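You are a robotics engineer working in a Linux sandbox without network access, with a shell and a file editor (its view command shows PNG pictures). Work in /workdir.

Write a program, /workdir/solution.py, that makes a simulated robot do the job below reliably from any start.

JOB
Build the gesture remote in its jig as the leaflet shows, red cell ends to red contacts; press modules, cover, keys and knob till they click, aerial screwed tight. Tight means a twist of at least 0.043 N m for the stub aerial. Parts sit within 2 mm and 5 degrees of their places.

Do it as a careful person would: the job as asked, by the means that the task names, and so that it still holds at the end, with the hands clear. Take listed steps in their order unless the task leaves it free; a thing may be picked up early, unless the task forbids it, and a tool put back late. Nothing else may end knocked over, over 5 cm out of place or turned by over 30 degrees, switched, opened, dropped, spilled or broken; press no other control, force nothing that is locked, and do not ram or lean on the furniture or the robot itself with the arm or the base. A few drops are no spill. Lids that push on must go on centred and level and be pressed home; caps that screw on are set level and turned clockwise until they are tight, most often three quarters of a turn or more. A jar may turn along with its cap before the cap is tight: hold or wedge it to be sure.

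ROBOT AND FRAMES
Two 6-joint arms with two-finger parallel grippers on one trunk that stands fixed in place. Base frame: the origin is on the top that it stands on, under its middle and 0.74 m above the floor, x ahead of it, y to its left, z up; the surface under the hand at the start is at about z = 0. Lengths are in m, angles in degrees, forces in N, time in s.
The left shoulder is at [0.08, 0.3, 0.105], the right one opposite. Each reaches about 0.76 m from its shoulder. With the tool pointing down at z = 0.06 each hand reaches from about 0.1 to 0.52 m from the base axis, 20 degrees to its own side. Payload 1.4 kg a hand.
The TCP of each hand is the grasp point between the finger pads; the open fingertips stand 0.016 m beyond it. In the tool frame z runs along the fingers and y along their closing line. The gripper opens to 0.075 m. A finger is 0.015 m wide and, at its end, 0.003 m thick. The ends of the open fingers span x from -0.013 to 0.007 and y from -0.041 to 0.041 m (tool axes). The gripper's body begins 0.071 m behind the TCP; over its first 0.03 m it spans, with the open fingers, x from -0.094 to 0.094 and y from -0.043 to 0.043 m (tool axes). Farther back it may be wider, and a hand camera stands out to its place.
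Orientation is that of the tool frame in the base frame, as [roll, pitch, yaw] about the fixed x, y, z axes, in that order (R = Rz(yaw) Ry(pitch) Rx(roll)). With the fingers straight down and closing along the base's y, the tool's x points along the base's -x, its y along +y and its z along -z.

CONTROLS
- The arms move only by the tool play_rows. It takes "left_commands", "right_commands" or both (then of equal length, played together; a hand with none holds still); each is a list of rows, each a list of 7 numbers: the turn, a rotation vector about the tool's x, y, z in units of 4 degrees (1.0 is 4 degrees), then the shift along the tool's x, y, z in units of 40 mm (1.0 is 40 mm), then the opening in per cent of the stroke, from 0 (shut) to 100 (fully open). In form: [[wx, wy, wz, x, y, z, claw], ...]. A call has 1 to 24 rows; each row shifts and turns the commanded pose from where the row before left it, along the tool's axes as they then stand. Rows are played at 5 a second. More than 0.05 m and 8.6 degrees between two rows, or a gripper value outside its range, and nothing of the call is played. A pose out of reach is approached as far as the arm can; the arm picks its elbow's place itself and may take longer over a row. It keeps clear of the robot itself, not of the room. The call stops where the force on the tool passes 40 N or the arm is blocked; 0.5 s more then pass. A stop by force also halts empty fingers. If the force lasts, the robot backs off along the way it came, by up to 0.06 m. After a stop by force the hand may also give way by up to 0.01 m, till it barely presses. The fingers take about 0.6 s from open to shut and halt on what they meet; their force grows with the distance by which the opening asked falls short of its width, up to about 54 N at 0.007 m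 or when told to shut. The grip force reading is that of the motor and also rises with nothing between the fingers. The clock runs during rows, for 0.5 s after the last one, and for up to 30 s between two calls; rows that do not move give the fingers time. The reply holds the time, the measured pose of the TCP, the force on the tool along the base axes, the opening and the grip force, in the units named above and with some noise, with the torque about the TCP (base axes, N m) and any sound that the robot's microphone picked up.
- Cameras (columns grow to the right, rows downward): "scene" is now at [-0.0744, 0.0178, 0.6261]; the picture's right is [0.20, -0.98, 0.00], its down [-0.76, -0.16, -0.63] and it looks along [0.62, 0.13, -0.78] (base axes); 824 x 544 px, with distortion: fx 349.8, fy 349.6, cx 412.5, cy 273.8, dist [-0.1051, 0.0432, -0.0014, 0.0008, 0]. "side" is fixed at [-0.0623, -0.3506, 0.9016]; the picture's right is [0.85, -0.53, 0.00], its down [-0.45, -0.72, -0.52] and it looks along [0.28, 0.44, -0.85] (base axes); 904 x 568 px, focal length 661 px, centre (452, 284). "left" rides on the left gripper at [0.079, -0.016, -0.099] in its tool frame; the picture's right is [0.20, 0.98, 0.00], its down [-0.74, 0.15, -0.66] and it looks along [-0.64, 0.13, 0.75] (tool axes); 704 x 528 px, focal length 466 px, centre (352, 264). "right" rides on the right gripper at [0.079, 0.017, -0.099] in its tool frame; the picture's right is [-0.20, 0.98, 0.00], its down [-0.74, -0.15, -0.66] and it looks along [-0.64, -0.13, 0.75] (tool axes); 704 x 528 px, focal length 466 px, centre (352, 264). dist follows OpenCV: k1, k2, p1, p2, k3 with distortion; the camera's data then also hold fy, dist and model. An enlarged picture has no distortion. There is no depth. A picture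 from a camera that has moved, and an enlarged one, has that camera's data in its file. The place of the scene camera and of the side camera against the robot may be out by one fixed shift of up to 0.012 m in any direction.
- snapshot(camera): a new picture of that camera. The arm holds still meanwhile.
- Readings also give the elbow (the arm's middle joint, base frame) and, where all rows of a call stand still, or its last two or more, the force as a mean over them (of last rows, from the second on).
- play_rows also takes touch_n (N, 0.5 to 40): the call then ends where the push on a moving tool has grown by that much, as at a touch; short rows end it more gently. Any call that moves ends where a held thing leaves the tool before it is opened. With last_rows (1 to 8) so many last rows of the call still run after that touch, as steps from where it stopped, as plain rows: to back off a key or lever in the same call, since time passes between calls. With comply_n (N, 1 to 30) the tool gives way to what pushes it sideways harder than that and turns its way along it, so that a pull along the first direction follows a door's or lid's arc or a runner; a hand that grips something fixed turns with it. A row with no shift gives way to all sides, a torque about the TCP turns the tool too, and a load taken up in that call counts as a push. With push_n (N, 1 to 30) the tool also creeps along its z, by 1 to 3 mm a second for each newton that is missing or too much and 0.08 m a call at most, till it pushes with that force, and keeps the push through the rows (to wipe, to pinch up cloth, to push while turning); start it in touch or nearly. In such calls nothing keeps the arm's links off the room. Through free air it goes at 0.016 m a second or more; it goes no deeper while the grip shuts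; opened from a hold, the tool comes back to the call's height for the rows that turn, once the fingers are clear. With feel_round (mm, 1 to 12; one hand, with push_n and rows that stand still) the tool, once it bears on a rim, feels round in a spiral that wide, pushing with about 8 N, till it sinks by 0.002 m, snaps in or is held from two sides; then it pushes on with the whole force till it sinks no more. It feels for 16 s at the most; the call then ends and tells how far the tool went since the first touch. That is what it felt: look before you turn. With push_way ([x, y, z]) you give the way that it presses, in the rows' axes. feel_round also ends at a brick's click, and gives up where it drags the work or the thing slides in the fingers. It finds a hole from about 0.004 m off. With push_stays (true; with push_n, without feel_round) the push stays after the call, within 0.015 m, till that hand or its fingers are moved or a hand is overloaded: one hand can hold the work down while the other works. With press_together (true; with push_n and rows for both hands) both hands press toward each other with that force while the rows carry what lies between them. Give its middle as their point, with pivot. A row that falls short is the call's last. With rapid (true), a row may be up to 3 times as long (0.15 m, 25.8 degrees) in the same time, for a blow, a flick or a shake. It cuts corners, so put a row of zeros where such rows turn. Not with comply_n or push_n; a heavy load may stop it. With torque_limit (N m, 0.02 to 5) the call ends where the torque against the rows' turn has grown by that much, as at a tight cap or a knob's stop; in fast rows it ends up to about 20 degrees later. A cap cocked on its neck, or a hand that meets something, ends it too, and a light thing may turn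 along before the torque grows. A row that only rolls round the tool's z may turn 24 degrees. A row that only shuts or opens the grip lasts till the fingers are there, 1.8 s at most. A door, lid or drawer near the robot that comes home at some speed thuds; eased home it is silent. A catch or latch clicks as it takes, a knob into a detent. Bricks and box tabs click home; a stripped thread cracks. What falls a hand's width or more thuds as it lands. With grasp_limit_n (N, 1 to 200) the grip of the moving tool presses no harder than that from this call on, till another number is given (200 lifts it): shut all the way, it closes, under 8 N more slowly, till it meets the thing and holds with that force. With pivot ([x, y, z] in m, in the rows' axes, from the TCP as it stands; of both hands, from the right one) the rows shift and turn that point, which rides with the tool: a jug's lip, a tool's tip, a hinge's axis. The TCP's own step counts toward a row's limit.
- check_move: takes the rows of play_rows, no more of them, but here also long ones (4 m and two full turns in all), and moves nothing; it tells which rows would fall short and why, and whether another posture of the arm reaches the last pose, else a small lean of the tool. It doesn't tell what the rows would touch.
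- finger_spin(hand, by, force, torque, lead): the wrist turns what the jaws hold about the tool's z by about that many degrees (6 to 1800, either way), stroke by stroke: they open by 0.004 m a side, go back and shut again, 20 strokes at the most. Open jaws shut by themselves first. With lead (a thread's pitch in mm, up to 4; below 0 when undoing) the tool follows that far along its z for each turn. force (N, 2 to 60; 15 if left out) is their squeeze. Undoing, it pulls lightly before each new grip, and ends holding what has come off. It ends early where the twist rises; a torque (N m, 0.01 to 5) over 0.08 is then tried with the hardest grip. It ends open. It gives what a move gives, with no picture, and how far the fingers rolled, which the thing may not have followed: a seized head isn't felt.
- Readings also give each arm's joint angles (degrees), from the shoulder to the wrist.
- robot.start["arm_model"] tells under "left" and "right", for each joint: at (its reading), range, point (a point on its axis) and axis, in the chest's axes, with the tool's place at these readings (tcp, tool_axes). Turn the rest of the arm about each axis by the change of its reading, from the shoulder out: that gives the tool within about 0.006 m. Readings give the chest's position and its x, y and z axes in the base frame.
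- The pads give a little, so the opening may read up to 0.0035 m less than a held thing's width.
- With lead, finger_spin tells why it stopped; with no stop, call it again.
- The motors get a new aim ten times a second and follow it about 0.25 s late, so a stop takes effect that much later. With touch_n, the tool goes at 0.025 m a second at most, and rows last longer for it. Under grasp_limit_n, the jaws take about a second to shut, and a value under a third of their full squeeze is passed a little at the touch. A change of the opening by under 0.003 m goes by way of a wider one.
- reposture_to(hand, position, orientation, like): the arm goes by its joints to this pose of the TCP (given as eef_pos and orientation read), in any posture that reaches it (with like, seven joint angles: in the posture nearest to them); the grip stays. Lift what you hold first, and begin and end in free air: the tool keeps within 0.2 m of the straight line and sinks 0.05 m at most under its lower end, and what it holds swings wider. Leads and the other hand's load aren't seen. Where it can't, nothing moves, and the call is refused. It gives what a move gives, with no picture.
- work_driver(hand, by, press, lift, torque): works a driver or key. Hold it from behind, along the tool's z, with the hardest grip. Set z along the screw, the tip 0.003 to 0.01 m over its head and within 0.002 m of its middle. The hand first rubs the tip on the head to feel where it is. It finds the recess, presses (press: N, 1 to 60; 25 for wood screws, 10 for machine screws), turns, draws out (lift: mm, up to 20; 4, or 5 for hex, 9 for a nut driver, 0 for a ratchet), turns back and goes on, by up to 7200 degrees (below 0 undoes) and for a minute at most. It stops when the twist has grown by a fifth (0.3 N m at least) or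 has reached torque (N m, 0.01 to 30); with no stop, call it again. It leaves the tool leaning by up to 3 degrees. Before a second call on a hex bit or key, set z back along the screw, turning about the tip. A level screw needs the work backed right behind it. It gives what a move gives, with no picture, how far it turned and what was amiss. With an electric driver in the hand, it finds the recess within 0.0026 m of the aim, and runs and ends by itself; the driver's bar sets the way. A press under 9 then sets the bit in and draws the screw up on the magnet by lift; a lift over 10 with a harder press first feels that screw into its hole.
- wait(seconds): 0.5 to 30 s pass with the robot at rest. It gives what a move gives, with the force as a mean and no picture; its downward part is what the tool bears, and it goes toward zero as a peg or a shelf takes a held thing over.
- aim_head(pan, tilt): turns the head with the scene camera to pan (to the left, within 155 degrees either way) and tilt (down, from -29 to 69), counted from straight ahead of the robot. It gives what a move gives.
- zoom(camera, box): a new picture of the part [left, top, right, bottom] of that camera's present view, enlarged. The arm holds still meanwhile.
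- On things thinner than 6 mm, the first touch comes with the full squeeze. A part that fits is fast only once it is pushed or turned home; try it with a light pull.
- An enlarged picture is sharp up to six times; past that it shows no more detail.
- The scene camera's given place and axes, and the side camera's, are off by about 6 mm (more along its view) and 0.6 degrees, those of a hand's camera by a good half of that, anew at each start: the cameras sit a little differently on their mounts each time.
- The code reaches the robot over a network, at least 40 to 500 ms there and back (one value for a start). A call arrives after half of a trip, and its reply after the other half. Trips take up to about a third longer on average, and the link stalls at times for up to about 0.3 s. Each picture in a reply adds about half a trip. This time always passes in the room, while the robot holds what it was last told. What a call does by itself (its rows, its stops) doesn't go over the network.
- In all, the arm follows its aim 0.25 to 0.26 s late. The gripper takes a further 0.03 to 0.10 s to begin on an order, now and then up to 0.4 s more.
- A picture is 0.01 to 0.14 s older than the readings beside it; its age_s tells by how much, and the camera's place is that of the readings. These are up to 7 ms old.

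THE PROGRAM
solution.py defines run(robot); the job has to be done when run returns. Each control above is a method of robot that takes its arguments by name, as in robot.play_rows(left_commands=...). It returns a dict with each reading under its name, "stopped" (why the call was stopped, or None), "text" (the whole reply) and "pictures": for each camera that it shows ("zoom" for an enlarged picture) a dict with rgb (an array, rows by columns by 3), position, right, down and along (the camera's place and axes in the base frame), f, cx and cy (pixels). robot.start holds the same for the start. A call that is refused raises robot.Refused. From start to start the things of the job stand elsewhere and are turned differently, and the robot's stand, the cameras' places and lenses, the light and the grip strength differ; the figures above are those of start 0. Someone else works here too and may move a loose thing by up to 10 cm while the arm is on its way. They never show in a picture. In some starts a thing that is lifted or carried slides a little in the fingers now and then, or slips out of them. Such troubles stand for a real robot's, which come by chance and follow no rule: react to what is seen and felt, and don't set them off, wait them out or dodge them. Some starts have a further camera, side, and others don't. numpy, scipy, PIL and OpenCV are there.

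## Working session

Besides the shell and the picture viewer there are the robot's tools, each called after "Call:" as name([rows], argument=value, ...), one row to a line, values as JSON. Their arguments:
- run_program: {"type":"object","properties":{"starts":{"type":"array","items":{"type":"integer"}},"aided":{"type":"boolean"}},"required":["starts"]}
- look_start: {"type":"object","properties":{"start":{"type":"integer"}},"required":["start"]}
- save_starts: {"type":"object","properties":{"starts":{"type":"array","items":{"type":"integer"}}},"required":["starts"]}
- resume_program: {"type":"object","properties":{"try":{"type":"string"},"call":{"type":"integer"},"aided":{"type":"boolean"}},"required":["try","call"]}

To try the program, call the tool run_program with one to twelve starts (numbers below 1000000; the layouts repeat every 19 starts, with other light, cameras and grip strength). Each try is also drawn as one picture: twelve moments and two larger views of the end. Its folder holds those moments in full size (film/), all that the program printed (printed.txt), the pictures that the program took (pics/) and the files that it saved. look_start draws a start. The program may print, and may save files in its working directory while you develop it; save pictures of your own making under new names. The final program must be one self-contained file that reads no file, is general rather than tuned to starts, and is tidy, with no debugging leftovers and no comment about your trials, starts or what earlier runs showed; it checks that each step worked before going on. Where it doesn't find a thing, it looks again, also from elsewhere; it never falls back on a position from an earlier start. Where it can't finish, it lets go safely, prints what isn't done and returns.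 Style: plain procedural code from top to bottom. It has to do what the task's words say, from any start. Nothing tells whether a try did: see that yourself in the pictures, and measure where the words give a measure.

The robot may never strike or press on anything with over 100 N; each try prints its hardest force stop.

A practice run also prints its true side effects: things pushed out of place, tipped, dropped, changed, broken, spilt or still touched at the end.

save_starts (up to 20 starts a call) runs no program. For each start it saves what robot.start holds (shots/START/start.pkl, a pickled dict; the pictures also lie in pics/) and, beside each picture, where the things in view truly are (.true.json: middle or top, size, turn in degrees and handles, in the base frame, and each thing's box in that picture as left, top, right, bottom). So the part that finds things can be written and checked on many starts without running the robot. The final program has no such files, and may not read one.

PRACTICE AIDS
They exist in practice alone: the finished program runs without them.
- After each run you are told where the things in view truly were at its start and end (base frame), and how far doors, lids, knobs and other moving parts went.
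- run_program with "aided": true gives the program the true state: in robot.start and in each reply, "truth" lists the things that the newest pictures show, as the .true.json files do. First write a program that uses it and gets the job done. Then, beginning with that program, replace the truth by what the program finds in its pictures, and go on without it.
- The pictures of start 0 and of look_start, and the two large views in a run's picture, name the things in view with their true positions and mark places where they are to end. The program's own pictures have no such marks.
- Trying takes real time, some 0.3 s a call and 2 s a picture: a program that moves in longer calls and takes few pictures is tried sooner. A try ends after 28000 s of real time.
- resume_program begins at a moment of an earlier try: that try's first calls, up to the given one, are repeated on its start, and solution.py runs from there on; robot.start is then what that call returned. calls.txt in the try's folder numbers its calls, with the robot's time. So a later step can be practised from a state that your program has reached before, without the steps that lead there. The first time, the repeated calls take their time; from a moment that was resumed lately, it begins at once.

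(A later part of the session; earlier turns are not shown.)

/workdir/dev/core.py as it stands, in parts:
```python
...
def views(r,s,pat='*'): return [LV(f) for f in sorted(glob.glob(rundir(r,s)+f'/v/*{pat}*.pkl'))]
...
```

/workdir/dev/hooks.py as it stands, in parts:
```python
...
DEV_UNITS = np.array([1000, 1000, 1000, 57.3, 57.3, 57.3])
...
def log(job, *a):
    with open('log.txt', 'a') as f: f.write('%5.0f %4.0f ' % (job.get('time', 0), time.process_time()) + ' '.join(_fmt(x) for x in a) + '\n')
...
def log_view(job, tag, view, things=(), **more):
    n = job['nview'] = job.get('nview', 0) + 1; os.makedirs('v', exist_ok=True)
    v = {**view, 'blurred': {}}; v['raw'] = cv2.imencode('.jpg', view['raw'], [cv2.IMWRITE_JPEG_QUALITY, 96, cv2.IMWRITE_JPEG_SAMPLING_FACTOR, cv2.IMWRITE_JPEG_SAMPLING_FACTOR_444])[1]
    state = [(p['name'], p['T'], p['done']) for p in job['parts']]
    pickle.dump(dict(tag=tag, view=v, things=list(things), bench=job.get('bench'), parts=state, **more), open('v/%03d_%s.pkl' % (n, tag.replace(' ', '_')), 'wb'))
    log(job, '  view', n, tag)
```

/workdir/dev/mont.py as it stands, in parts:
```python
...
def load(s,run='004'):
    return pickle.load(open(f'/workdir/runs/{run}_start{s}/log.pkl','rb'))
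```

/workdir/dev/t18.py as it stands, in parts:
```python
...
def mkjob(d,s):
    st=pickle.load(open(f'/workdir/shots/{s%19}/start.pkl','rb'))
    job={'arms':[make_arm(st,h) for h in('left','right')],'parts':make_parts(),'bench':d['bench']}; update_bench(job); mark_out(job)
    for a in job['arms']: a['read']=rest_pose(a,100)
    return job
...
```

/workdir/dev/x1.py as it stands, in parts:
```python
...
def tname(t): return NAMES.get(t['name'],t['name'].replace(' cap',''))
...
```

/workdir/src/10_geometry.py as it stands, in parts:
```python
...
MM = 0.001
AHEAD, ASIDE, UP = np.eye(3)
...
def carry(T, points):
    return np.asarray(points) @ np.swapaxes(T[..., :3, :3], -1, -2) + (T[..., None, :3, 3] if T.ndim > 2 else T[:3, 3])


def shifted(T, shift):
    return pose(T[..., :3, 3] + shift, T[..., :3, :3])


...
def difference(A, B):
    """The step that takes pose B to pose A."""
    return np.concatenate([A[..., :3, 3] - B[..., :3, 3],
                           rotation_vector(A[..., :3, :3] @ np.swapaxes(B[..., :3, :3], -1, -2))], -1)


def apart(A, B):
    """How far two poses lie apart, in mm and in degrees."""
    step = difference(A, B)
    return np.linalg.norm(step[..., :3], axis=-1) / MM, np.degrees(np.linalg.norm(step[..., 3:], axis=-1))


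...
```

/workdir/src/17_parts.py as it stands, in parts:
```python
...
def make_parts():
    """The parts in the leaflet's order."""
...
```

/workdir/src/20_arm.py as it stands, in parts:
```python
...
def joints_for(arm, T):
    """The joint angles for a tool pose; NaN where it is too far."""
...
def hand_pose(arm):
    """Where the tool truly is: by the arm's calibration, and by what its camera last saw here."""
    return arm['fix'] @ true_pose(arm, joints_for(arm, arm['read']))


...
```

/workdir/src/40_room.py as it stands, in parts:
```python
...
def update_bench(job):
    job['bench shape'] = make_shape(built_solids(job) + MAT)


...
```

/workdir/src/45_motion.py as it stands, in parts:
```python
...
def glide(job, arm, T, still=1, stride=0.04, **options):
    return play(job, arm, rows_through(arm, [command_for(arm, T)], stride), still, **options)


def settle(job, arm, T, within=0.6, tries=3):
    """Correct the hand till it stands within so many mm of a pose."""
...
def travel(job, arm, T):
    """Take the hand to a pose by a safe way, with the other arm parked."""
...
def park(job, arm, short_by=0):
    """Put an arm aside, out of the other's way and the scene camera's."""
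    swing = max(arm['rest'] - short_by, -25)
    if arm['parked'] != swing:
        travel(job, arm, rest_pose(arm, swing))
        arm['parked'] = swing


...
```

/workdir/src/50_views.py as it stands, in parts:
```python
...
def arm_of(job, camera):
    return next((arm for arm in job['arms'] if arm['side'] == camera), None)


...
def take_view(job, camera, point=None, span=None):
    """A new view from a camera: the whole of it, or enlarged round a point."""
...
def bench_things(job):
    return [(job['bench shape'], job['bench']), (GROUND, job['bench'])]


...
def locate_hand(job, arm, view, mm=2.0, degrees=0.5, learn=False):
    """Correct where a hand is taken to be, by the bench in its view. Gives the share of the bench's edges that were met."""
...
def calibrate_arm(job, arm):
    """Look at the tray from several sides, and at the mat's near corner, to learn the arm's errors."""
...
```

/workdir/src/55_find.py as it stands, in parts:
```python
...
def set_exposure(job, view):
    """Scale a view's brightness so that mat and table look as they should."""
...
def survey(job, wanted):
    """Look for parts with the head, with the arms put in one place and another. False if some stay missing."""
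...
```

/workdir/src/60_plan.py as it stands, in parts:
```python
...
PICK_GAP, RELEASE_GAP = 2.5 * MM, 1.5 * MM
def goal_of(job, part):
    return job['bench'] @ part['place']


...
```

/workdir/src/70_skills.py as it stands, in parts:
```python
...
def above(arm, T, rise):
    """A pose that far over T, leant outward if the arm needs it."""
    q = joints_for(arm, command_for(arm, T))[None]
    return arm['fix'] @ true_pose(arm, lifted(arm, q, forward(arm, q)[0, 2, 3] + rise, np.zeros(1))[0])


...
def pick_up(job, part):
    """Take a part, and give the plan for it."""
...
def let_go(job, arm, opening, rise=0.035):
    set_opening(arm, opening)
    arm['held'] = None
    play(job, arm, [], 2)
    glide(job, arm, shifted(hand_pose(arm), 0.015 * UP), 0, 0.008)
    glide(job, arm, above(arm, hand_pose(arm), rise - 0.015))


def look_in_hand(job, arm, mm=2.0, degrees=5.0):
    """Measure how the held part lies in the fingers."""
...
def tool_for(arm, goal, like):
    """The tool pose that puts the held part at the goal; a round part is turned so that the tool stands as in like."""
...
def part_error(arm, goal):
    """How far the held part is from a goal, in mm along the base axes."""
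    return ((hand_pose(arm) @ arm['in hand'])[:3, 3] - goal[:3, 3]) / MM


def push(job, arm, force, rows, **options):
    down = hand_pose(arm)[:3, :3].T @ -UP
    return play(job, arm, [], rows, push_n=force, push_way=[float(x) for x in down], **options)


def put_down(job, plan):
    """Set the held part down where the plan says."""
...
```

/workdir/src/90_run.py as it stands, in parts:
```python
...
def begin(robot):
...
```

```bash
cd /workdir; cat src/70_skills.py src/90_run.py dev/hooks.py dev/x1.py build.py dev/core.py dev/show.py dev/t13.py; cat /tmp/t.py
```

```text
# ---------------------------------------------------------------- taking, carrying and fitting

GRIP_FORCE = 25


def above(arm, T, rise):
    """A pose that far over T, leant outward if the arm needs it."""
    q = joints_for(arm, command_for(arm, T))[None]
    return arm['fix'] @ true_pose(arm, lifted(arm, q, forward(arm, q)[0, 2, 3] + rise, np.zeros(1))[0])


def look_at(job, arm, part):
    """Measure a loose part, and what lies near it, from the hand. False if it is not there."""
    shape = part['shape']
    middle, big = carry(part['T'], shape['middle']), shape['radius'] > 0.05
    view = take_view(job, arm['side']) if big else take_view(job, arm['side'], middle, 0.06 + shape['radius'])
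    set_exposure(job, view)
    locate_hand(job, arm, view, 2.0, 0.4)
    if big:
        found = refine(job, view, part, part['T'], 1.5, (0, -3, 3))
        found = found if found['share'] > 0.25 and found['fill'] > 0.3 else None
    else:
        found = search(job, view, part, project(view, middle), 0.022)
    log_view(job, 'look ' + part['name'], view, [(shape, found['T'])] if found else [], name=part['name'], before=part['T'])  #DEV
    log(job, 'look', part['name'], found and (found['share'], found['fill']), found and (carry(found['T'], shape['middle']) - middle) / MM, found and angle_between(found['T'][:3, 2], UP), found and lowest(part, found['T']) / MM)  #DEV
    part['T'] = found['T'] if found else None
    if found:
        gap = min((lowest(part, part['T']) - level for level in (0.0, MAT_TOP)), key=abs)
        if abs(gap) < 4 * MM:
            arm['fix'], part['T'] = pose(-gap * UP) @ arm['fix'], shifted(part['T'], -gap * UP)
            aim_view(job, view)
    return found is not None


def pick_up(job, part):
    """Take a part, and give the plan for it."""
    looked = None
    for _ in range(5):
        plan = plan_part(job, part)
        arm, target = plan['arm'], plan['from'] @ part['grips'][plan['grip']]
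        width = part['widths'][plan['grip']]
        rise = max(0.03, carry(part['T'], part['shape']['corners'])[:, 2].max() + 0.015 - (target[2, 3] - FINGERTIP))
        mm, degrees = apart(hand_pose(arm), shifted(target, rise * UP))
        log(job, 'plan', part['name'], arm['side'], plan['cost'], plan['home'], 'tilt', angle_between(target[:3, 2], -UP), mm, degrees)  #DEV
        if looked is arm and mm < 20 and degrees < 25:
            break
        take_turn(job, arm)
        set_opening(arm, width + 0.012)
        travel(job, arm, above(arm, target, rise))
        if not look_at(job, arm, part):
            raise RuntimeError('the %s is not where it was' % part['name'])
        looked = arm
    else:
        raise RuntimeError('found no steady way to grip the %s' % part['name'])
    charts = surroundings(job, target[:3, 3], part)
    gap = next((gap for gap in (0.005, 0.0035) if crowding(charts, target[None], np.array([width]), gap)[0] < 1), PICK_GAP)
    set_opening(arm, width + 2 * gap)
    settle(job, arm, above(arm, target, rise - 0.006), 1.5, 1)
    glide(job, arm, shifted(target, 0.012 * UP), stride=0.015)
    glide(job, arm, target, touch_n=10)
    log(job, 'down', difference(hand_pose(arm), target) * DEV_UNITS)  #DEV
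    settle(job, arm, target, 1.2, 1)
    arm['claw'] = 0.0
    play(job, arm, [], 3, grasp_limit_n=GRIP_FORCE)
    log(job, 'grip', width / MM, arm['opening'] / MM, difference(hand_pose(arm), target) * DEV_UNITS)  #DEV
    if not -4 * MM < arm['opening'] - width < 2 * MM:
        let_go(job, arm, width + 2 * gap)
        raise RuntimeError('the fingers missed the %s' % part['name'])
    off = carry(inverse(hand_pose(arm)), target[:3, 3]) * [1, 0, 1]
    arm['held'], arm['in hand'] = part, pose(off) @ inverse(part['grips'][plan['grip']])
    part['T'] = None
    glide(job, arm, above(arm, target, 0.03), 0, 0.015)
    return plan


def let_go(job, arm, opening, rise=0.035):
    set_opening(arm, opening)
    arm['held'] = None
    play(job, arm, [], 2)
    glide(job, arm, shifted(hand_pose(arm), 0.015 * UP), 0, 0.008)
    glide(job, arm, above(arm, hand_pose(arm), rise - 0.015))


def look_in_hand(job, arm, mm=2.0, degrees=5.0):
    """Measure how the held part lies in the fingers."""
    part, hand = arm['held'], hand_pose(arm)
    shape, big = part['shape'], part['shape']['radius'] > 0.05
    middle = carry(hand @ arm['in hand'], shape['middle'])
    view = take_view(job, arm['side']) if big else take_view(job, arm['side'], middle, 0.02 + 1.6 * shape['radius'])
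    hand = hand_pose(arm)
    guess, others = hand @ arm['in hand'], bench_things(job)
    axes = np.kron(np.eye(2), hand[:3, :3])
    weights = weights_from(axes @ spread([mm, 0.8, mm], [1.5, degrees, 1.5]) @ axes.T, hand[:3, 3] + 0.012 * hand[:3, 2] - guess[:3, 3])
    size = view['f'] / 0.14 * MM
    T = coarse_align(view, shape, guess, others, int(2.5 * mm * size))
    T, share, _ = fit_edges([view], shape, T, others, guess, weights, [max(2, int(r * size)) for r in (1.8, 1.0, 0.5, 0.4)])
    log(job, 'in hand', part['name'], share, difference(inverse(hand) @ T, arm['in hand']) * DEV_UNITS, 'w', arm['opening'] / MM)  #DEV
    log_view(job, 'hand ' + part['name'], view, [(shape, T)] + view['in front'])  #DEV
    if share > 0.2:
        arm['in hand'] = inverse(hand) @ T
    return view, share


def tool_for(arm, goal, like):
    """The tool pose that puts the held part at the goal; a round part is turned so that the tool stands as in like."""
    turns = arm['held']['turns']
    if len(turns) > 12:
        turns = pose(R=rotation(np.arange(720)[:, None] * rotation_vector(turns[1, :3, :3]) / 30))
    tools = goal @ turns @ inverse(arm['in hand'])
    return tools[apart(tools, like)[1].argmin()]


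def part_error(arm, goal):
    """How far the held part is from a goal, in mm along the base axes."""
    return ((hand_pose(arm) @ arm['in hand'])[:3, 3] - goal[:3, 3]) / MM


def push(job, arm, force, rows, **options):
    down = hand_pose(arm)[:3, :3].T @ -UP
    return play(job, arm, [], rows, push_n=force, push_way=[float(x) for x in down], **options)


def put_down(job, plan):
    """Set the held part down where the plan says."""
    arm = plan['arm']
    part = arm['held']
    target = plan['to'] @ part['grips'][plan['grip']]
    travel(job, arm, above(arm, target, 0.03))
    look_in_hand(job, arm)
    laid = target @ arm['in hand']
    target = shifted(target, UP * (lowest(part, plan['to']) - lowest(part, laid)))
    glide(job, arm, shifted(target, 0.008 * UP), stride=0.015)
    glide(job, arm, target, touch_n=6)
    part['T'] = hand_pose(arm) @ arm['in hand']
    let_go(job, arm, part['widths'][plan['grip']] + 0.012)
    look_at(job, arm, part)


# ---------------------------------------------------------------- the job

def begin(robot):
    start = robot.start
    job = {'robot': robot, 'arms': [make_arm(start, side) for side in ('left', 'right')], 'parts': make_parts(),
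           'eyes': {name: {'picture': picture, 'gain': None, 'fix': np.eye(4)} for name, picture in start['pictures'].items()}}
    update_bench(job)
    for pan in (None, 0, 25, -25):
        if pan is not None:
            aim_head(job, pan)
        if find_bench(job):
            break
    else:
        raise RuntimeError('the jig was not found')
    mark_out(job)
    for arm in job['arms']:
        q = joints_for(arm, arm['read'])
        raised = lifted(arm, q[None], 0.2, np.array([0.02]))[0]
        way = np.vstack([np.linspace(q, raised, 6), np.linspace(raised, joints_for(arm, rest_pose(arm, arm['rest'])), 24)])
        play(job, arm, rows_through(arm, thinned(forward(arm, way))))
        arm['parked'] = arm['rest']
    aim_head(job, heading(job['bench'][:3, 3]) / 2)
    find_bench(job)
    return job


# dev-only logging
import os, pickle, time, json
DEV_UNITS = np.array([1000, 1000, 1000, 57.3, 57.3, 57.3])
def _fmt(x):
    if isinstance(x, np.ndarray): return '[' + ' '.join('%.1f' % v for v in x.ravel()) + ']'
    if isinstance(x, (float, np.floating)): return '%.2f' % x
    if isinstance(x, tuple): return '(' + ' '.join(_fmt(y) for y in x) + ')'
    return str(x)
def log(job, *a):
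    with open('log.txt', 'a') as f: f.write('%5.0f %4.0f ' % (job.get('time', 0), time.process_time()) + ' '.join(_fmt(x) for x in a) + '\n')
def log_reply(job, arm, r, rows, options):
    job['time'] = r['time']; s = arm['side']; job['ncall'] = job.get('ncall', 0) + 1
    known = ('stopped', 'text', 'time', 'pictures', 'truth', 'chest position', 'chest axes', 'head pan, tilt')
    extra = {k: v for k, v in r.items() if k not in known and not k.startswith(('left_', 'right_')) and 'allow a turn' not in k}
    if r['stopped'] or options or extra:
        log(job, '  reply', s, len(rows), {k: (_fmt(np.array(v)) if isinstance(v, list) else v) for k, v in options.items()}, r['stopped'] or '', extra or '', 'F', np.array(r[s + '_wrist_force']), 'w %.1f' % (r[s + '_grip_width'] * 1000))
def overlay(view,things,others=(),k=1,crop=None,gain=0.75,col=(0,255,255)):
    im=np.clip(view['raw']*view['gain'],0,255); im=(255*(im/255.)**gain).astype(np.uint8)
    im=cv2.resize(im,None,fx=k,fy=k,interpolation=cv2.INTER_CUBIC); allp=[]
    for i,(sh,T) in enumerate(things):
        e=visible_edges(view,sh,T,list(others)+[t for j,t in enumerate(things) if j!=i]+[t for t in view['in front'] if t[0] is not sh],700)
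        if e is None: continue
        P=(project(view,carry(T,e['points']))+.5)*k-.5; allp.append(P)
        for p,pl in zip(P,e['plain']): 
            x,y=np.round(p).astype(int); im[y:y+1+(k>2),x:x+1+(k>2)]=(255,0,255) if pl else col
    if crop and allp:
        P=np.vstack(allp); c=(P.min(0)+P.max(0))/2; h=max(np.ptp(P,axis=0))/2*crop
        im=cv2.getRectSubPix(im,(int(2*h),int(2*h)),tuple(map(float,c)))
    return im
def log_view(job, tag, view, things=(), **more):
    n = job['nview'] = job.get('nview', 0) + 1; os.makedirs('v', exist_ok=True)
    v = {**view, 'blurred': {}}; v['raw'] = cv2.imencode('.jpg', view['raw'], [cv2.IMWRITE_JPEG_QUALITY, 96, cv2.IMWRITE_JPEG_SAMPLING_FACTOR, cv2.IMWRITE_JPEG_SAMPLING_FACTOR_444])[1]
    state = [(p['name'], p['T'], p['done']) for p in job['parts']]
    pickle.dump(dict(tag=tag, view=v, things=list(things), bench=job.get('bench'), parts=state, **more), open('v/%03d_%s.pkl' % (n, tag.replace(' ', '_')), 'wb'))
    log(job, '  view', n, tag)
NAMES={'red-tipped cell':'cell','main board':'board','remote cover':'cover','speed knob':'knob'}
def tname(t): return NAMES.get(t['name'],t['name'].replace(' cap',''))
def run(robot):
    job=begin(robot); truth=robot.start.get('truth',[])
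    survey(job,job['parts'])
    for t in truth:
        ps=[p for p in job['parts'] if p['name']==tname(t) and p['T'] is not None]
        if not ps: print('MISSING',t['name'],t['centre'],t['tilt']); continue
        p=min(ps,key=lambda p:np.linalg.norm(carry(p['T'],p['shape']['middle'])-t['centre']))
        log(job,'cmp',p['name'],(carry(p['T'],p['shape']['middle'])-t['centre'])/MM,t['tilt'],angle_between(p['T'][:3,2],UP),t['yaw'],heading(p['T'][:3,0]))
    for arm in job['arms']: calibrate_arm(job,arm)
    for part in job['parts']:
        if part['T'] is None: continue
        try:
            plan=plan_part(job,part); arm=plan['arm']; target=plan['from']@part['grips'][plan['grip']]
            rise = max(0.03, carry(part['T'], part['shape']['corners'])[:, 2].max() + 0.015 - (target[2, 3] - FINGERTIP))
            take_turn(job,arm); set_opening(arm,part['widths'][plan['grip']]+.012); travel(job,arm,above(arm,target,rise)); look_at(job,arm,part)
        except RuntimeError as e: log(job,'ERR',part['name'],e)
    for arm in job['arms']: park(job,arm)
# build.py [final | extra dev files...]
import sys,glob,re
src=''.join(open(f).read() for f in sorted(glob.glob('/workdir/src/*.py')))
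if sys.argv[1:]==['final']:
    src=''.join(l for l in src.splitlines(True) if '#DEV' not in l).rstrip()+'\n'
else:
    src+=''.join('\n'+open(f).read() for f in ['/workdir/dev/hooks.py']+sys.argv[1:])
open('/workdir/solution.py','w').write(src); compile(src,'solution.py','exec'); print(len(src.splitlines()),'lines')
import sys,os; sys.path.insert(0,'/workdir/dev')
import numpy as np, cv2, pickle, json, time, glob
from scipy.spatial.transform import Rotation
from mont import *
np.set_printoptions(precision=2,suppress=True,linewidth=200)
for _f in sorted(glob.glob('/workdir/src/*.py'))+['/workdir/dev/hooks.py']:
    exec(compile(open(_f).read(),_f,'exec'))
def V(l,gain=(1,1,1)):
    p=dict(l['pic']); p['rgb']=dec(p); return make_view(p,gain)
def LV(f):
    d=pickle.load(open(f,'rb')); d['view']['raw']=cv2.imdecode(d['view']['raw'],1); d['file']=f; d['view']['blurred']={}; return d
def rundir(r,s): return glob.glob(f'/workdir/runs/{int(r):03d}_start{s}*')[0]
def views(r,s,pat='*'): return [LV(f) for f in sorted(glob.glob(rundir(r,s)+f'/v/*{pat}*.pkl'))]
def truth_of(s):
    tr=[json.load(open(f)) for f in glob.glob(f'/workdir/shots/{s%19}/**/*.true.json',recursive=True)]; out=[]
    for x in tr:
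        for t in (x if isinstance(x,list) else x.get('things',x.get('truth'))):
            if not any(o['centre']==t['centre'] for o in out): out.append(t)
    return out
# usage: show.py run start n1,n2,.. [cols] [width]
from core import *
r,s=sys.argv[1:3]; ims=[];lab=[]
for n in sys.argv[3].split(','):
    for f in sorted(glob.glob(rundir(r,s)+('/v/%03d_*'%int(n) if n.isdigit() else f'/v/*{n}*'))):
        d=LV(f); ims.append(overlay(d['view'],d['things'])); lab.append(os.path.basename(f)[:-4])
mont(ims,cols=int(sys.argv[4]) if len(sys.argv)>4 else 3,w=int(sys.argv[5]) if len(sys.argv)>5 else 520,labels=lab)
from core import *
cams=pickle.load(open('dev/cams.pkl','rb'))
NAMES={'red-tipped cell':'cell','main board':'board','remote cover':'cover','speed knob':'knob'}
def from_truth(job,truth):
    for t in truth:
        n=NAMES.get(t['name'],t['name'].replace(' cap','')); p=[p for p in job['parts'] if p['name']==n and p['T'] is None]
        if not p: continue
        p=p[0]; tl=t['tilt']; R=turn(UP,t['yaw'])
        if n=='cell': R=R@turn(ASIDE,tl if tl<50 else 0)
        else: R=R@turn(AHEAD,tl)
        p['T']=pose(t['centre'],R)@pose(-p['shape']['middle'])
    job['parts'][-1]['T']=job['bench']@place_at(-294,-75,0)
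def mock(s):
    st=pickle.load(open(f'shots/{s}/start.pkl','rb'))
    job={'arms':[make_arm(st,h) for h in('left','right')],'parts':make_parts(),'bench':cams[s,'scene'][1] if s!=5 else cams[1,'scene'][1]}
    update_bench(job); from_truth(job,truth_of(s)); return job
if __name__=='__main__':
  for s in map(int,sys.argv[1:]):
    job=mock(s); out=[]; t0=time.time()
    for p in job['parts']:
        if p['T'] is None: out.append(p['name']+' unseen'); p['done']=True; update_bench(job); continue
        txt=p['name'][:6]
        for k in range(5):
            try: pl=plan_part(job,p)
            except RuntimeError as e: txt+=' FAIL'; break
            g=p['grips'][pl['grip']]; a=pl['from']@g; b=pl['to']@g
            txt+=' %s%.1f(%.0f,%.0f)'%(pl['arm']['side'][0],pl['cost'],angle_between(a[:3,2],-UP),angle_between(b[:3,2],-UP))
            if pl['home']: break
            T=pl['to']; top,tilt=tipping(p,T[2,:3]); txt+='>%d'%tilt
            rests=carry(p['turns'],p['rests']).reshape(-1,3); r=rests[angle_between(rests,T[2,:3]).argmin()]
            z=carry(T,p['shape']['corners'])[:,2].min(); z=MAT_TOP if z>.01 else 0
            T=pose(T[:3,3],turn_between(T[:3,:3]@r,UP)@T[:3,:3]); p['T']=shifted(T,UP*(z-carry(T,p['shape']['corners'])[:,2].min()))
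        out.append(txt); p['done']=True; update_bench(job)
    print(s,'%.0fs'%(time.time()-t0),' | '.join(out))
import sys; sys.path.insert(0,'/workdir/dev')
from t18 import *
rng=np.random.default_rng(1)
for s in (0,7):
  for d in views(5,s,'calib'):
    job=mkjob(d,s); v=d['view']; arm=arm_of(job,v['camera']); job['eyes']={v['camera']:{'picture':{'f':v['f']}}}
    set_exposure(job,v); hand=v['in front'][0][1]; arm['read']=hand; arm['mount']=inverse(hand)@v['T']@inverse(arm['camera']); arm['opening']=abs(v['in front'][0][0]['corners'][4,1])*2
    out=[]; t=time.time()
    for k in range(4):
        arm['fix']=nudged(hand,np.r_[rng.normal(0,.01,3),np.radians(rng.normal(0,2,3))]*(k>0))@inverse(hand); aim_view(job,v); sh=locate_hand(job,arm,v,12,4)
        if k==0: ref=hand_pose(arm)
        out.append('%.2f %.1f/%.1f'%((sh,)+apart(hand_pose(arm),ref if k else hand)))
    print(os.path.basename(d['file'])[:3],'%.1fs'%((time.time()-t)/4),out)
```

```bash
cd /workdir; cat dev/t18.py; python - <<'E'
import sys; sys.path.insert(0,'dev')
from t18 import *
for d in views(5,0,'calib'):
    job=mkjob(d,0); v=d['view']; arm=arm_of(job,v['camera']); hand=v['in front'][0][1]
    print(os.path.basename(d['file']),np.degrees(joints_for(arm,hand)), hand[:3,3])
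E
```

```text
# offline: explain_view on logged close views; look pipeline on logged looks.  args: run start...
from core import *
from t13 import NAMES
LOG=[]
def log(job,*a): LOG.append(' '.join(_fmt(x) for x in a))
import core; core.log=log; from core import _fmt
def mkjob(d,s):
    st=pickle.load(open(f'/workdir/shots/{s%19}/start.pkl','rb'))
    job={'arms':[make_arm(st,h) for h in('left','right')],'parts':make_parts(),'bench':d['bench']}; update_bench(job); mark_out(job)
    for a in job['arms']: a['read']=rest_pose(a,100)
    return job
if __name__=='__main__':
  run=sys.argv[1]; ims=[]; lab=[]
  for s in map(int,sys.argv[3:]):
    tr=truth_of(s)
    if 'c' in sys.argv[2]:
      for d in views(run,s,'close'):
        job=mkjob(d,s); v=d['view']; t=time.time(); set_exposure(job,v); LOG.clear(); explain_view(job,v); out=[]
        for p in job['parts']:
            if p['T'] is None: continue
            c=carry(p['T'],p['shape']['middle']); ts=[t_ for t_ in tr if NAMES.get(t_['name'],t_['name'].replace(' cap',''))==p['name']]
            t_=min(ts,key=lambda t_:np.linalg.norm(c-t_['centre'])) if ts else dict(centre=c,tilt=0)
            sh=[l for l in LOG if l.startswith('found '+p['name'])][0].split()[-2:]
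            out.append('%s %.0f z%.0f %.0f/%d %s'%(p['name'][:6],np.linalg.norm(c-t_['centre'])*1000,(c[2]-t_['centre'][2])*1000,abs(90-angle_between(p['T'][:3,0],UP)) if p['name']=='cell' else angle_between(p['T'][:3,2],UP),t_['tilt'],','.join(sh)))
        print(os.path.basename(d['file'])[:3],'%.1fs'%(time.time()-t),' | '.join(out))
    if 'l' in sys.argv[2]:
      prev=None
      for d in views(run,s):
        if d['tag'].startswith('look'):
            job=mkjob(d,s); v=d['view']; name=d['tag'][5:]; set_exposure(job,v); LOG.clear()
            cands=[T for n,T,dn in prev['parts'] if n==name and T is not None] if 'before' not in d else [d['before']]
            part=[p for p in job['parts'] if p['name']==name][0]; part['T']=min(cands,key=lambda T:np.linalg.norm(project(v,carry(T,part['shape']['middle']))-v['size']/2))
            m=carry(part['T'],part['shape']['middle']); t=time.time()
            f=refine(job,v,part,part['T'],1.5,(0,-3,3)) if part['shape']['radius']>.05 else search(job,v,part,project(v,m),.022)
            print(os.path.basename(d['file'])[:-4],'%.1fs'%(time.time()-t),f and _fmt((f['share'],f['fill'],(carry(f['T'],part['shape']['middle'])-m)/MM,angle_between(f['T'][:3,2],UP),lowest(part,f['T'])/MM)), '' if f and f['share']>.45 else LOG)
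            ims.append(overlay(v,[(part['shape'],f['T'])] if f else [],bench_things(job))); lab.append(os.path.basename(d['file'])[:-4])
        prev=d
  if ims: mont(ims,cols=6,w=280,labels=lab)
029_calibrate.pkl [-22.49  20.29  86.55  74.12  -1.6    2.91] [0.35 0.19 0.1 ]
030_calibrate.pkl [-15.52  11.    98.25  71.76  -0.35 -61.29] [0.34 0.18 0.1 ]
031_calibrate.pkl [ -7.99 -28.19 131.24  46.95  17.78  -4.9 ] [0.28 0.21 0.12]
032_calibrate.pkl [-40.99  10.87  97.44  70.25 -18.27   3.48] [0.31 0.16 0.11]
033_calibrate.pkl [-33.53  13.24  95.48  72.2    0.18  61.19] [0.34 0.16 0.1 ]
034_calibrate.pkl [61.04 39.26 59.08 53.61  2.    2.62] [0.31 0.15 0.1 ]
035_calibrate.pkl [ 52.51    nan    nan    nan -24.06 -53.49] [0.35 0.14 0.11]
036_calibrate.pkl [ 65.69  25.98  79.17  41.17  10.65 -12.28] [0.3  0.12 0.12]
037_calibrate.pkl [52.46   nan   nan   nan -9.73 33.61] [0.33 0.13 0.13]
038_calibrate.pkl [67.46 58.64 21.91 82.41 24.84 53.79] [0.3  0.17 0.11]
```

```bash
cd /workdir; sed -i 's/update_bench(job); from_truth(job,truth_of(s)); return job/update_bench(job); mark_out(job); from_truth(job,truth_of(s)); return job/' dev/t13.py; (python dev/t13.py 0 1 2 3 4 5 6 7 8 9 > /tmp/p1.txt 2>&1 &) ; python dev/t13.py 10 11 12 13 14 15 16 17 18 > /tmp/p2.txt 2>&1; sleep 20; cat /tmp/p1.txt /tmp/p2.txt
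```

```text
0 6s cell l7.2(10,10)>0 l3.5(0,0) | cell l1.0(0,0) | cell l7.3(0,0) | board l0.0(0,0) | screen l2.3(20,20) | tilt m r3.7(0,0)>0 l0.3(0,0) | radio  l5.0(0,0)>0 l1.0(0,0) | buzzer l0.4(0,0) | cover r3.3(0,0)>0 l0.3(0,0) | blue k l0.8(0,0) | purple l0.8(0,0) | yellow l1.2(10,10) | green  l0.6(0,0) | red ke l0.5(0,0) | white  l0.4(0,0) | knob l0.8(0,0) | aerial l0.3(0,0)
1 6s cell l8.2(25,15)>0 l3.9(0,0) | cell l4.1(0,0)>0 r0.8(10,10) | cell l7.7(0,0) | board l0.0(0,0) | screen r2.3(20,20) | tilt m r3.5(0,0)>0 l0.3(0,0) | radio  r2.4(20,20) | buzzer l0.8(0,0) | cover r2.1(20,20) | blue k l1.5(0,0) | purple r1.0(10,10) | yellow l8.8(40,40)>0 r0.3(0,0) | green  r0.9(10,10) | red ke r1.0(0,0) | white  r1.2(0,0) | knob l0.4(0,0) | aerial l4.8(0,0)>0 r2.1(0,0)
2 3s cell l5.0(0,0) | cell r0.8(0,0) | cell l7.6(0,0) | board l0.2(0,0) | screen r0.7(10,10) | tilt m l0.8(0,0) | radio  r22.3(30,40)>101 r12.5(42,45)>0 r0.8(0,0) | buzzer l0.7(0,0) | cover r1.0(10,10) | blue k r2.2(20,20) | purple r0.9(10,10) | yellow r0.9(0,0) | green  r0.5(0,0) | red ke r0.4(0,0) | white  r0.5(0,0) | knob l0.8(0,0) | aerial l3.4(0,0)>0 r0.7(0,0)
3 5s cell l3.7(0,0) | cell r2.1(16,20) | cell l7.7(0,0) | board l0.0(0,0) | screen l0.6(0,0) | tilt m l1.1(10,10) | radio  r13.4(43,45)>0 l1.0(0,0) | buzzer l8.8(40,40)>0 l0.3(0,0) | cover r1.3(10,10) | blue k l0.6(0,0) | purple l0.7(0,0) | yellow r2.4(10,10) | green  r8.8(40,40)>0 l0.3(0,0) | red ke r0.9(0,0) | white  l0.5(0,0) | knob l0.8(0,0) | aerial l0.7(0,0)
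4 5s cell r8.6(15,0) | cell l10.4(15,0)>0 r0.8(0,0) | cell r11.9(20,15)>0 r7.4(0,0) | board l0.8(10,10) | screen r2.5(18,0) | tilt m r1.3(10,10) | radio  r0.7(0,0) | buzzer l0.8(0,0) | cover r1.4(10,10) | blue k l0.9(10,10) | purple r0.7(0,0) | yellow r2.5(0,0) | green  r0.9(0,0) | red ke r0.9(0,0) | white  r0.9(0,0) | knob l1.4(0,0) | aerial l3.3(0,0)>0 r0.6(0,0)
5 3s cell l5.6(15,0) | cell l0.8(0,0) | cell l7.3(0,0) | board l0.8(0,0) | screen r2.6(20,20) | tilt m l4.1(30,30) | radio  r1.1(10,10) | buzzer l0.8(0,0) | cover r2.1(20,20) | blue k r2.1(10,10) | purple l0.9(10,10) | yellow l0.4(0,0) | green  l0.9(0,0) | red ke l0.9(0,0) | white  r0.4(0,0) | knob l0.8(10,10) | aerial l4.7(0,0)>0 r2.0(0,0)
6 6s cell l3.9(0,0) | cell l0.8(0,0) | cell l10.4(0,0)>0 l7.4(0,0) | board l0.0(0,0) | screen r4.8(0,0)>0 l0.8(0,0) | tilt m l0.6(0,0) | radio  r22.8(30,40)>101 l18.2(8,40)>60 l6.5(21,30)>0 l1.1(10,10) | buzzer l0.5(0,0) | cover r1.9(20,20) | blue k r2.0(10,10) | purple r1.0(10,10) | yellow r1.2(10,10) | green  r0.9(10,10) | red ke l0.9(0,0) | white  r0.9(10,10) | knob l0.6(0,0) | aerial l4.8(0,0)>0 r2.1(0,0)
7 8s cell r8.0(15,0)>0 l3.9(0,0) | cell l0.7(0,0) | cell l7.7(0,0) | board l0.0(0,0) | screen l2.9(19,20) | tilt m l1.2(0,0) | radio  r0.8(10,10) | buzzer l0.4(0,0) | cover r2.1(20,20) | blue k r25.5(40,35)>89 r8.9(40,35)>0 l0.6(0,0) | purple l0.9(10,10) | yellow r22.5(40,35)>89 r8.6(40,35)>0 l0.9(0,0) | green  r0.6(10,10) | red ke r2.3(10,10) | white  r0.5(0,0) | knob l8.8(40,40)>0 l0.3(0,0) | aerial l4.8(0,0)>0 r2.1(0,0)
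8 3s cell l8.8(15,0)>0 l5.0(0,0) | cell l0.6(0,0) | cell r7.7(0,0) | board l0.2(0,0) | screen r1.1(10,10) | tilt m l2.5(20,20) | radio  r1.0(0,0) | buzzer l0.1(0,0) | cover r1.4(16,10) | blue k l0.9(10,10) | purple r0.9(10,10) | yellow r0.9(10,10) | green  r0.9(0,0) | red ke r0.9(10,10) | white  r0.4(0,0) | knob l0.1(0,0) | aerial l3.4(0,0)>0 r0.7(0,0)
9 5s cell l6.9(0,0)>0 r3.9(0,0) | cell r0.4(0,0) | cell r8.0(0,0) | board l2.9(20,20) | screen r0.8(0,0) | tilt m r0.8(0,0) | radio  r0.6(0,0) | buzzer r0.8(0,0) | cover r0.5(0,0) | blue k r0.6(0,0) | purple r20.0(30,0)>89 r8.8(40,40)>0 r0.6(0,0) | yellow FAIL | green  r6.4(30,30) | red ke r0.4(0,0) | white  r0.4(0,0) | knob l1.0(10,10) | aerial l3.3(0,0)>0 r0.6(0,0)
10 3s cell r7.7(0,0) | cell l1.1(10,10) | cell l23.9(33,45)>0 r7.7(0,0) | board l0.8(10,10) | screen FAIL | tilt m r1.3(10,10) | radio  l4.1(30,30) | buzzer l0.0(0,0) | cover r1.1(10,10) | blue k l0.9(10,10) | purple r0.7(0,0) | yellow r0.6(0,0) | green  r0.5(0,0) | red ke r0.5(0,0) | white  r0.9(0,0) | knob l0.5(0,0) | aerial l3.3(0,0)>0 r0.6(0,0)
11 4s cell l6.9(3,15)>0 r3.9(0,0) | cell r1.4(0,0) | cell r8.4(15,0) | board r0.8(10,10) | screen r0.8(0,0) | tilt m r0.8(0,0) | radio  r0.6(0,0) | buzzer r0.3(0,0) | cover r0.8(0,0) | blue k r0.8(0,0) | purple r0.7(0,0) | yellow r0.4(0,0) | green  r0.4(0,0) | red ke r0.2(0,0) | white  r22.5(40,35)>89 r11.6(20,45)>0 r0.3(0,0) | knob r0.4(0,0) | aerial r0.3(0,0)
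12 5s cell r7.8(0,0) | cell l3.8(0,0)>0 r0.8(0,0) | cell r7.7(0,0) | board l0.8(10,10) | screen r9.1(1,30)>0 r0.8(0,0) | tilt m r1.3(10,10) | radio  r0.8(0,0) | buzzer r2.9(20,20) | cover r0.8(10,10) | blue k r0.9(10,10) | purple r0.8(0,0) | yellow r9.7(40,35)>0 r0.3(0,0) | green  r22.5(40,35)>89 r11.6(20,45)>0 l0.3(0,0) | red ke FAIL | white  r0.5(0,0) | knob l0.7(0,0) | aerial l3.3(0,0)>0 r0.6(0,0)
13 3s cell r7.9(0,0) | cell r0.3(0,0) | cell r7.5(0,0) | board l0.8(10,10) | screen r0.8(0,0) | tilt m r1.0(10,10) | radio  l2.4(20,20) | buzzer r0.5(0,0) | cover r0.8(10,10) | blue k r0.9(10,10) | purple r0.7(0,0) | yellow r0.5(0,0) | green  r0.5(0,0) | red ke r0.7(0,0) | white  FAIL | knob r0.7(0,0) | aerial l3.3(0,0)>0 r0.6(0,0)
14 4s cell l9.3(23,18) | cell r0.8(0,0) | cell l11.1(21,18) | board l0.8(10,10) | screen r0.8(0,0) | tilt m r1.2(10,10) | radio  r0.5(0,0) | buzzer l0.1(0,0) | cover r4.0(0,0)>0 r0.8(10,10) | blue k r0.9(10,10) | purple r0.7(0,0) | yellow r0.4(0,0) | green  r0.5(0,0) | red ke r0.4(0,0) | white  r3.8(20,20) | knob l0.3(0,0) | aerial l3.3(0,0)>0 r0.6(0,0)
15 7s cell r7.9(0,0)>0 l4.9(0,0) | cell l3.1(0,0)>0 l0.8(0,0) | cell l10.7(0,0)>0 l7.7(0,0) | board l0.5(0,0) | screen l1.1(10,10) | tilt m l0.3(0,0) | radio  r0.6(0,0) | buzzer r0.4(0,0) | cover r1.1(10,10) | blue k r2.7(10,10) | purple l1.3(10,10) | yellow r0.4(0,0) | green  r0.9(0,0) | red ke r0.6(0,0) | white  r0.4(0,0) | knob l0.4(0,0) | aerial l3.4(0,0)>0 r0.7(0,0)
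16 3s cell r7.9(0,0) | cell r0.7(0,0) | cell r7.2(0,0) | board l0.8(10,10) | screen r9.4(35,30) | tilt m l1.3(10,10) | radio  r1.8(0,0) | buzzer l0.5(0,0) | cover r0.8(10,10) | blue k r0.9(10,10) | purple r0.7(0,0) | yellow r0.4(0,0) | green  r0.4(0,0) | red ke r8.6(40,35)>0 r0.3(0,0) | white  r0.7(0,0) | knob l0.8(0,0) | aerial l3.3(0,0)>0 r0.6(0,0)
17 4s cell l9.4(18,18) | cell r0.8(0,0) | cell r12.5(20,15)>0 r7.7(0,0) | board l0.8(10,10) | screen l1.3(10,10) | tilt m r1.3(10,10) | radio  r0.8(0,0) | buzzer l0.5(0,0) | cover r0.8(10,10) | blue k r0.6(10,10) | purple r0.7(0,0) | yellow r0.5(0,0) | green  l0.4(0,0) | red ke r0.4(0,0) | white  r1.2(0,0) | knob l0.5(0,0) | aerial l3.3(0,0)>0 r0.6(0,0)
18 3s cell l3.9(0,0) | cell l1.1(10,10) | cell l8.3(0,0) | board l0.0(0,0) | screen l0.7(0,0) | tilt m l0.8(0,0) | radio  r1.1(10,10) | buzzer r2.0(20,20) | cover r1.8(20,20) | blue k l1.1(0,0) | purple r1.0(10,10) | yellow r0.5(0,0) | green  r8.8(40,40)>0 l0.3(0,0) | red ke r0.5(0,0) | white  l0.4(0,0) | knob l0.3(0,0) | aerial l4.7(0,0)>0 r2.1(0,0)
```

```bash
cd /workdir; ls runs/005_start0; grep -v '  search\|  view' runs/005_start0/log.txt | cut -c1-150 | awk 'NR%6==0' | head -40; head -5 runs/005_start0/calls.txt; tail -3 runs/005_start0/calls.txt; nproc; free -m
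```

```text
calls.txt
film
film.png
log.txt
pics
printed.txt
solution.py
v
   10   38 found cell [262.1 269.0 24.4] 1.98 0.52 0.70
   10   43 found cell [137.3 199.9 14.0] 49.31 0.40 0.64
   10   67 found aerial [360.7 518.0 40.9] 9.93 0.38 0.40
   98   68 cmp screen module [-10.4 15.0 -0.3] 0 0.07 98.00 98.10
   98   68 cmp yellow key [-9.3 14.0 0.0] 0 0.15 48.00 -5.32
  114   68 locate left 0.33 [3.7 16.3 -0.6 2.0 0.3 -1.1]
  128   69 locate left 0.64 [-12.0 3.7 -2.7 -0.2 -0.4 0.2]
  155   70 fingers right 0.40 [1.6 -2.9 -1.1 0.3 0.1 0.3]
  169   71 fingers right 0.37 [2.3 -2.7 -3.5 0.2 -0.1 0.2]
  195   73 look cell [1.7 -4.5 10.3] 23.12 18.84
  224   74 look tilt module [-3.1 -2.6 -2.7] 0.96 -3.36
  269   76 look cover [-1.1 -1.4 1.3] 0.26 17.79
  304   77 look yellow key [0.2 -0.4 -1.7] 0.33 16.13
  321   78 look white key [6.0 3.5 -11.6] 0.87 -9.05
  334   79 locate left 0.20 [-0.0 0.9 -0.9 -0.2 0.1 0.2]
1 4.9 s play_rows
2 9.6 s play_rows
3 10.9 s aim_head
4 11.1 s snapshot
5 11.4 s zoom
145 334.0 s play_rows
146 334.1 s zoom
147 338.9 s play_rows
2
               total        used        free      shared  buff/cache   available
Mem:            3984         323        3438          13         443        3661
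Swap:              0           0           0
```

```bash
cd /workdir; python - <<'E'
import sys; sys.path.insert(0,'dev')
from ed import *
import json,glob
t=json.load(open(glob.glob('shots/0/**/*scene*.true.json',recursive=True)[0]))
print(type(t), t[0] if isinstance(t,list) else {k:(v[:2] if isinstance(v,list) else v) for k,v in t.items()})
E
cat dev/ed.py; ls start0/pics shots/0 shots/0/*/
```

```text
<class 'dict'> {'time_s': 0.0, 'things': [{'name': 'red-tipped cell', 'centre': [0.148, 0.19, 0.007], 'size': [0.05, 0.014, 0.014], 'yaw': 166.0, 'tilt': 0, 'foot_top_z': [0.0, 0.014], 'box': [327, 370, 349, 397]}, {'name': 'red-tipped cell', 'centre': [0.273, 0.256, 0.025], 'size': [0.05, 0.014, 0.014], 'yaw': 97.0, 'tilt': 0, 'foot_top_z': [0.018, 0.032], 'box': [312, 311, 338, 321]}]}
def sub(f,a,b,n=1):
    f='/workdir/src/'+f; s=open(f).read(); assert a in s,(f,a); open(f,'w').write(s.replace(a,b) if n==0 else s.replace(a,b,n))
def cut(f,a,b,new):
    f='/workdir/src/'+f; s=open(f).read(); i=s.index(a); j=s.index(b,i+1) if b else len(s); open(f,'w').write(s[:i]+new+s[j:])
shots/0:
pics
start.pkl

shots/0/pics/:
000_left.json
000_left.png
000_left.true.json
000_right.json
000_right.png
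000_right.true.json
000_scene.json
000_scene.png
000_scene.true.json
000_side.json
000_side.png
000_side.true.json

start0/pics:
000_left.json
000_left.png
000_right.json
000_right.png
000_scene.json
000_scene.png
000_side.json
000_side.png
```

View /workdir/start0/pics/000_side.png

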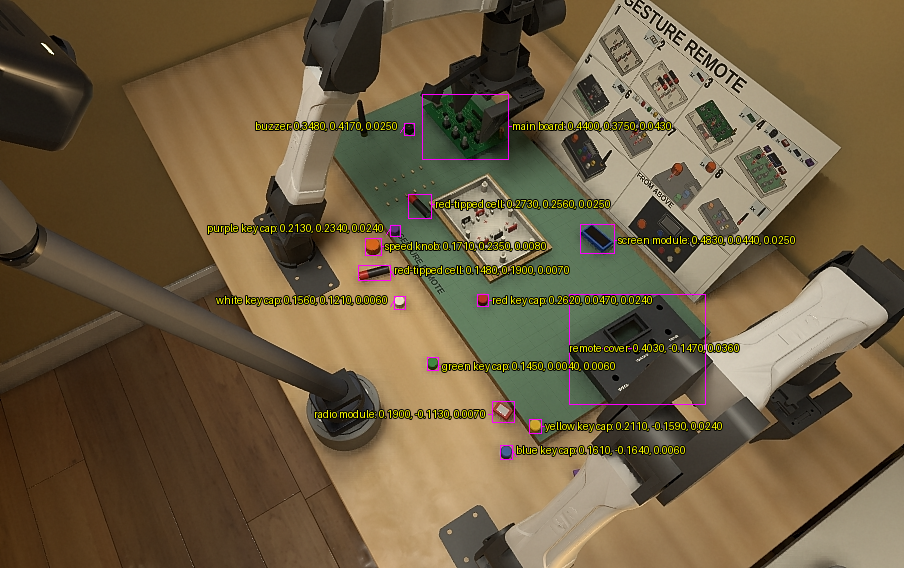

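```bash
cd /workdir; cat >> src/70_skills.py <<'E'
def aim_part(job, arm, goal, like, rise):
    """Bring the held part over its goal, by the hand's own view of both. Gives the tool's pose for the goal."""
    for count in range(3):
        view = take_view(job, arm['side'])
        set_exposure(job, view)
        locate_hand(job, arm, view, 2.0, 0.5)
        log_view(job, 'aim', view, bench_things(job)[:1])  #DEV
        look_in_hand(job, arm, *((2.0, 5.0) if count == 0 else (0.7, 1.5)))
        target = tool_for(arm, goal, like)
        mm, degrees = apart(hand_pose(arm), shifted(target, rise * UP))
        log(job, 'aim', difference(hand_pose(arm), shifted(target, rise * UP)) * DEV_UNITS)  #DEV
        if mm < 2.5 and degrees < 2.5:
            break
        settle(job, arm, shifted(target, rise * UP), 0.8, 2)
    return target


def fit_part(job, plan):
    """Set the held part in its place and press it home."""
    arm = plan['arm']
    part = arm['held']
    goal, like = goal_of(job, part), plan['to'] @ part['grips'][plan['grip']]
    rise = part['entry'] + 4 * MM
    travel(job, arm, above(arm, like, rise + 0.008))
    target = aim_part(job, arm, goal, like, rise)
    settle(job, arm, shifted(target, rise * UP), 0.4, 3)
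    log(job, 'over', difference(hand_pose(arm), target) * DEV_UNITS)  #DEV
    checkpoint(job, 'over ' + part['name'], plan)  #DEV
    glide(job, arm, target, stride=0.004, touch_n=8)
    log(job, 'lowered', difference(hand_pose(arm), target) * DEV_UNITS)  #DEV
    peek(job, arm, 'lowered')  #DEV
    push(job, arm, 6 if part['kind'] in ('cell', 'board') else 18, 10)
    log(job, 'pushed', difference(hand_pose(arm), target) * DEV_UNITS)  #DEV
    peek(job, arm, 'pushed')  #DEV
    if part_error(arm, goal)[2] > 2.5:
        push(job, arm, 8 if part['kind'] in ('cell', 'board') else 18, 8, feel_round=3)
        log(job, 'felt', difference(hand_pose(arm), target) * DEV_UNITS)  #DEV
        peek(job, arm, 'felt')  #DEV
    let_go(job, arm, part['widths'][plan['grip']] + 2 * RELEASE_GAP, 0.025)
    part['done'] = True
    update_bench(job)
    peek(job, arm, 'released', part)  #DEV


E
cat >> dev/hooks.py <<'E'
class Counting:
    def __init__(self, robot, n=0): self._r = robot; self.n = n; self.start = robot.start; self.Refused = robot.Refused; self.last = None
    def __getattr__(self, k):
        f = getattr(self._r, k)
        def g(**kw):
            r = f(**kw); self.n += 1; self.last = r
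            return r
        return g
def checkpoint(job, tag, extra=None):
    os.makedirs('cp', exist_ok=True); r = job['robot']; job['robot'] = None
    eyes = job['eyes']; 
    pickle.dump((job, extra, r.n), open('cp/%03d_%s.pkl' % (r.n, tag.replace(' ', '_')), 'wb')); job['robot'] = r
    log(job, 'checkpoint', r.n, tag)
def restore(robot, f):
    job, extra, n = pickle.load(open(f, 'rb')); job['robot'] = Counting(robot, n)
    for p, q in zip(job['parts'], make_parts()):
        p.update({k: v for k, v in q.items() if k not in ('T', 'done', 'misses')}); p.pop('fittings', None)
    update_bench(job); return job, extra
def peek(job, arm, tag, part=None):
    part = part or arm['held']; goal = goal_of(job, part); big = part['shape']['radius'] > 0.05
    view = take_view(job, arm['side']) if big else take_view(job, arm['side'], carry(goal, part['shape']['middle']), 0.07)
    log_view(job, tag + ' ' + part['name'], view, [(part['shape'], goal)], hand=hand_pose(arm), inhand=arm.get('in hand'))
    log_truth(job, part)
def log_truth(job, part):
    m = carry(goal_of(job, part), part['shape']['middle'])
    ts = [t for t in job['robot'].last.get('truth', []) if tname(t) == part['name']]
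    if ts:
        t = min(ts, key=lambda t: np.linalg.norm(t['centre'] - m))
        log(job, '   truth', part['name'], (np.array(t['centre']) - m) / MM, 'yaw', t['yaw'], 'tilt', t['tilt'], 'z', np.array(t['foot_top_z']) / MM - 18)
E
cat > dev/x2.py <<'E'
def run(robot):
    job=begin(Counting(robot))
    survey(job,job['parts'])
    for arm in job['arms']: calibrate_arm(job,arm)
    checkpoint(job,'calibrated')
    for part in job['parts'][:8]:
        for k in range(4):
            try:
                if part['T'] is None and not survey(job,[part]): print('missing',part['name']); break
                plan=pick_up(job,part)
                if plan['home']: fit_part(job,plan); break
                put_down(job,plan)
            except RuntimeError as e:
                log(job,'ERR',part['name'],e); print('ERR',part['name'],e)
                if any(a['held'] for a in job['arms']): return
        checkpoint(job,'done '+part['name'])
    for arm in job['arms']: park(job,arm)
E
python build.py dev/x2.py
```

```text
1934 lines
```

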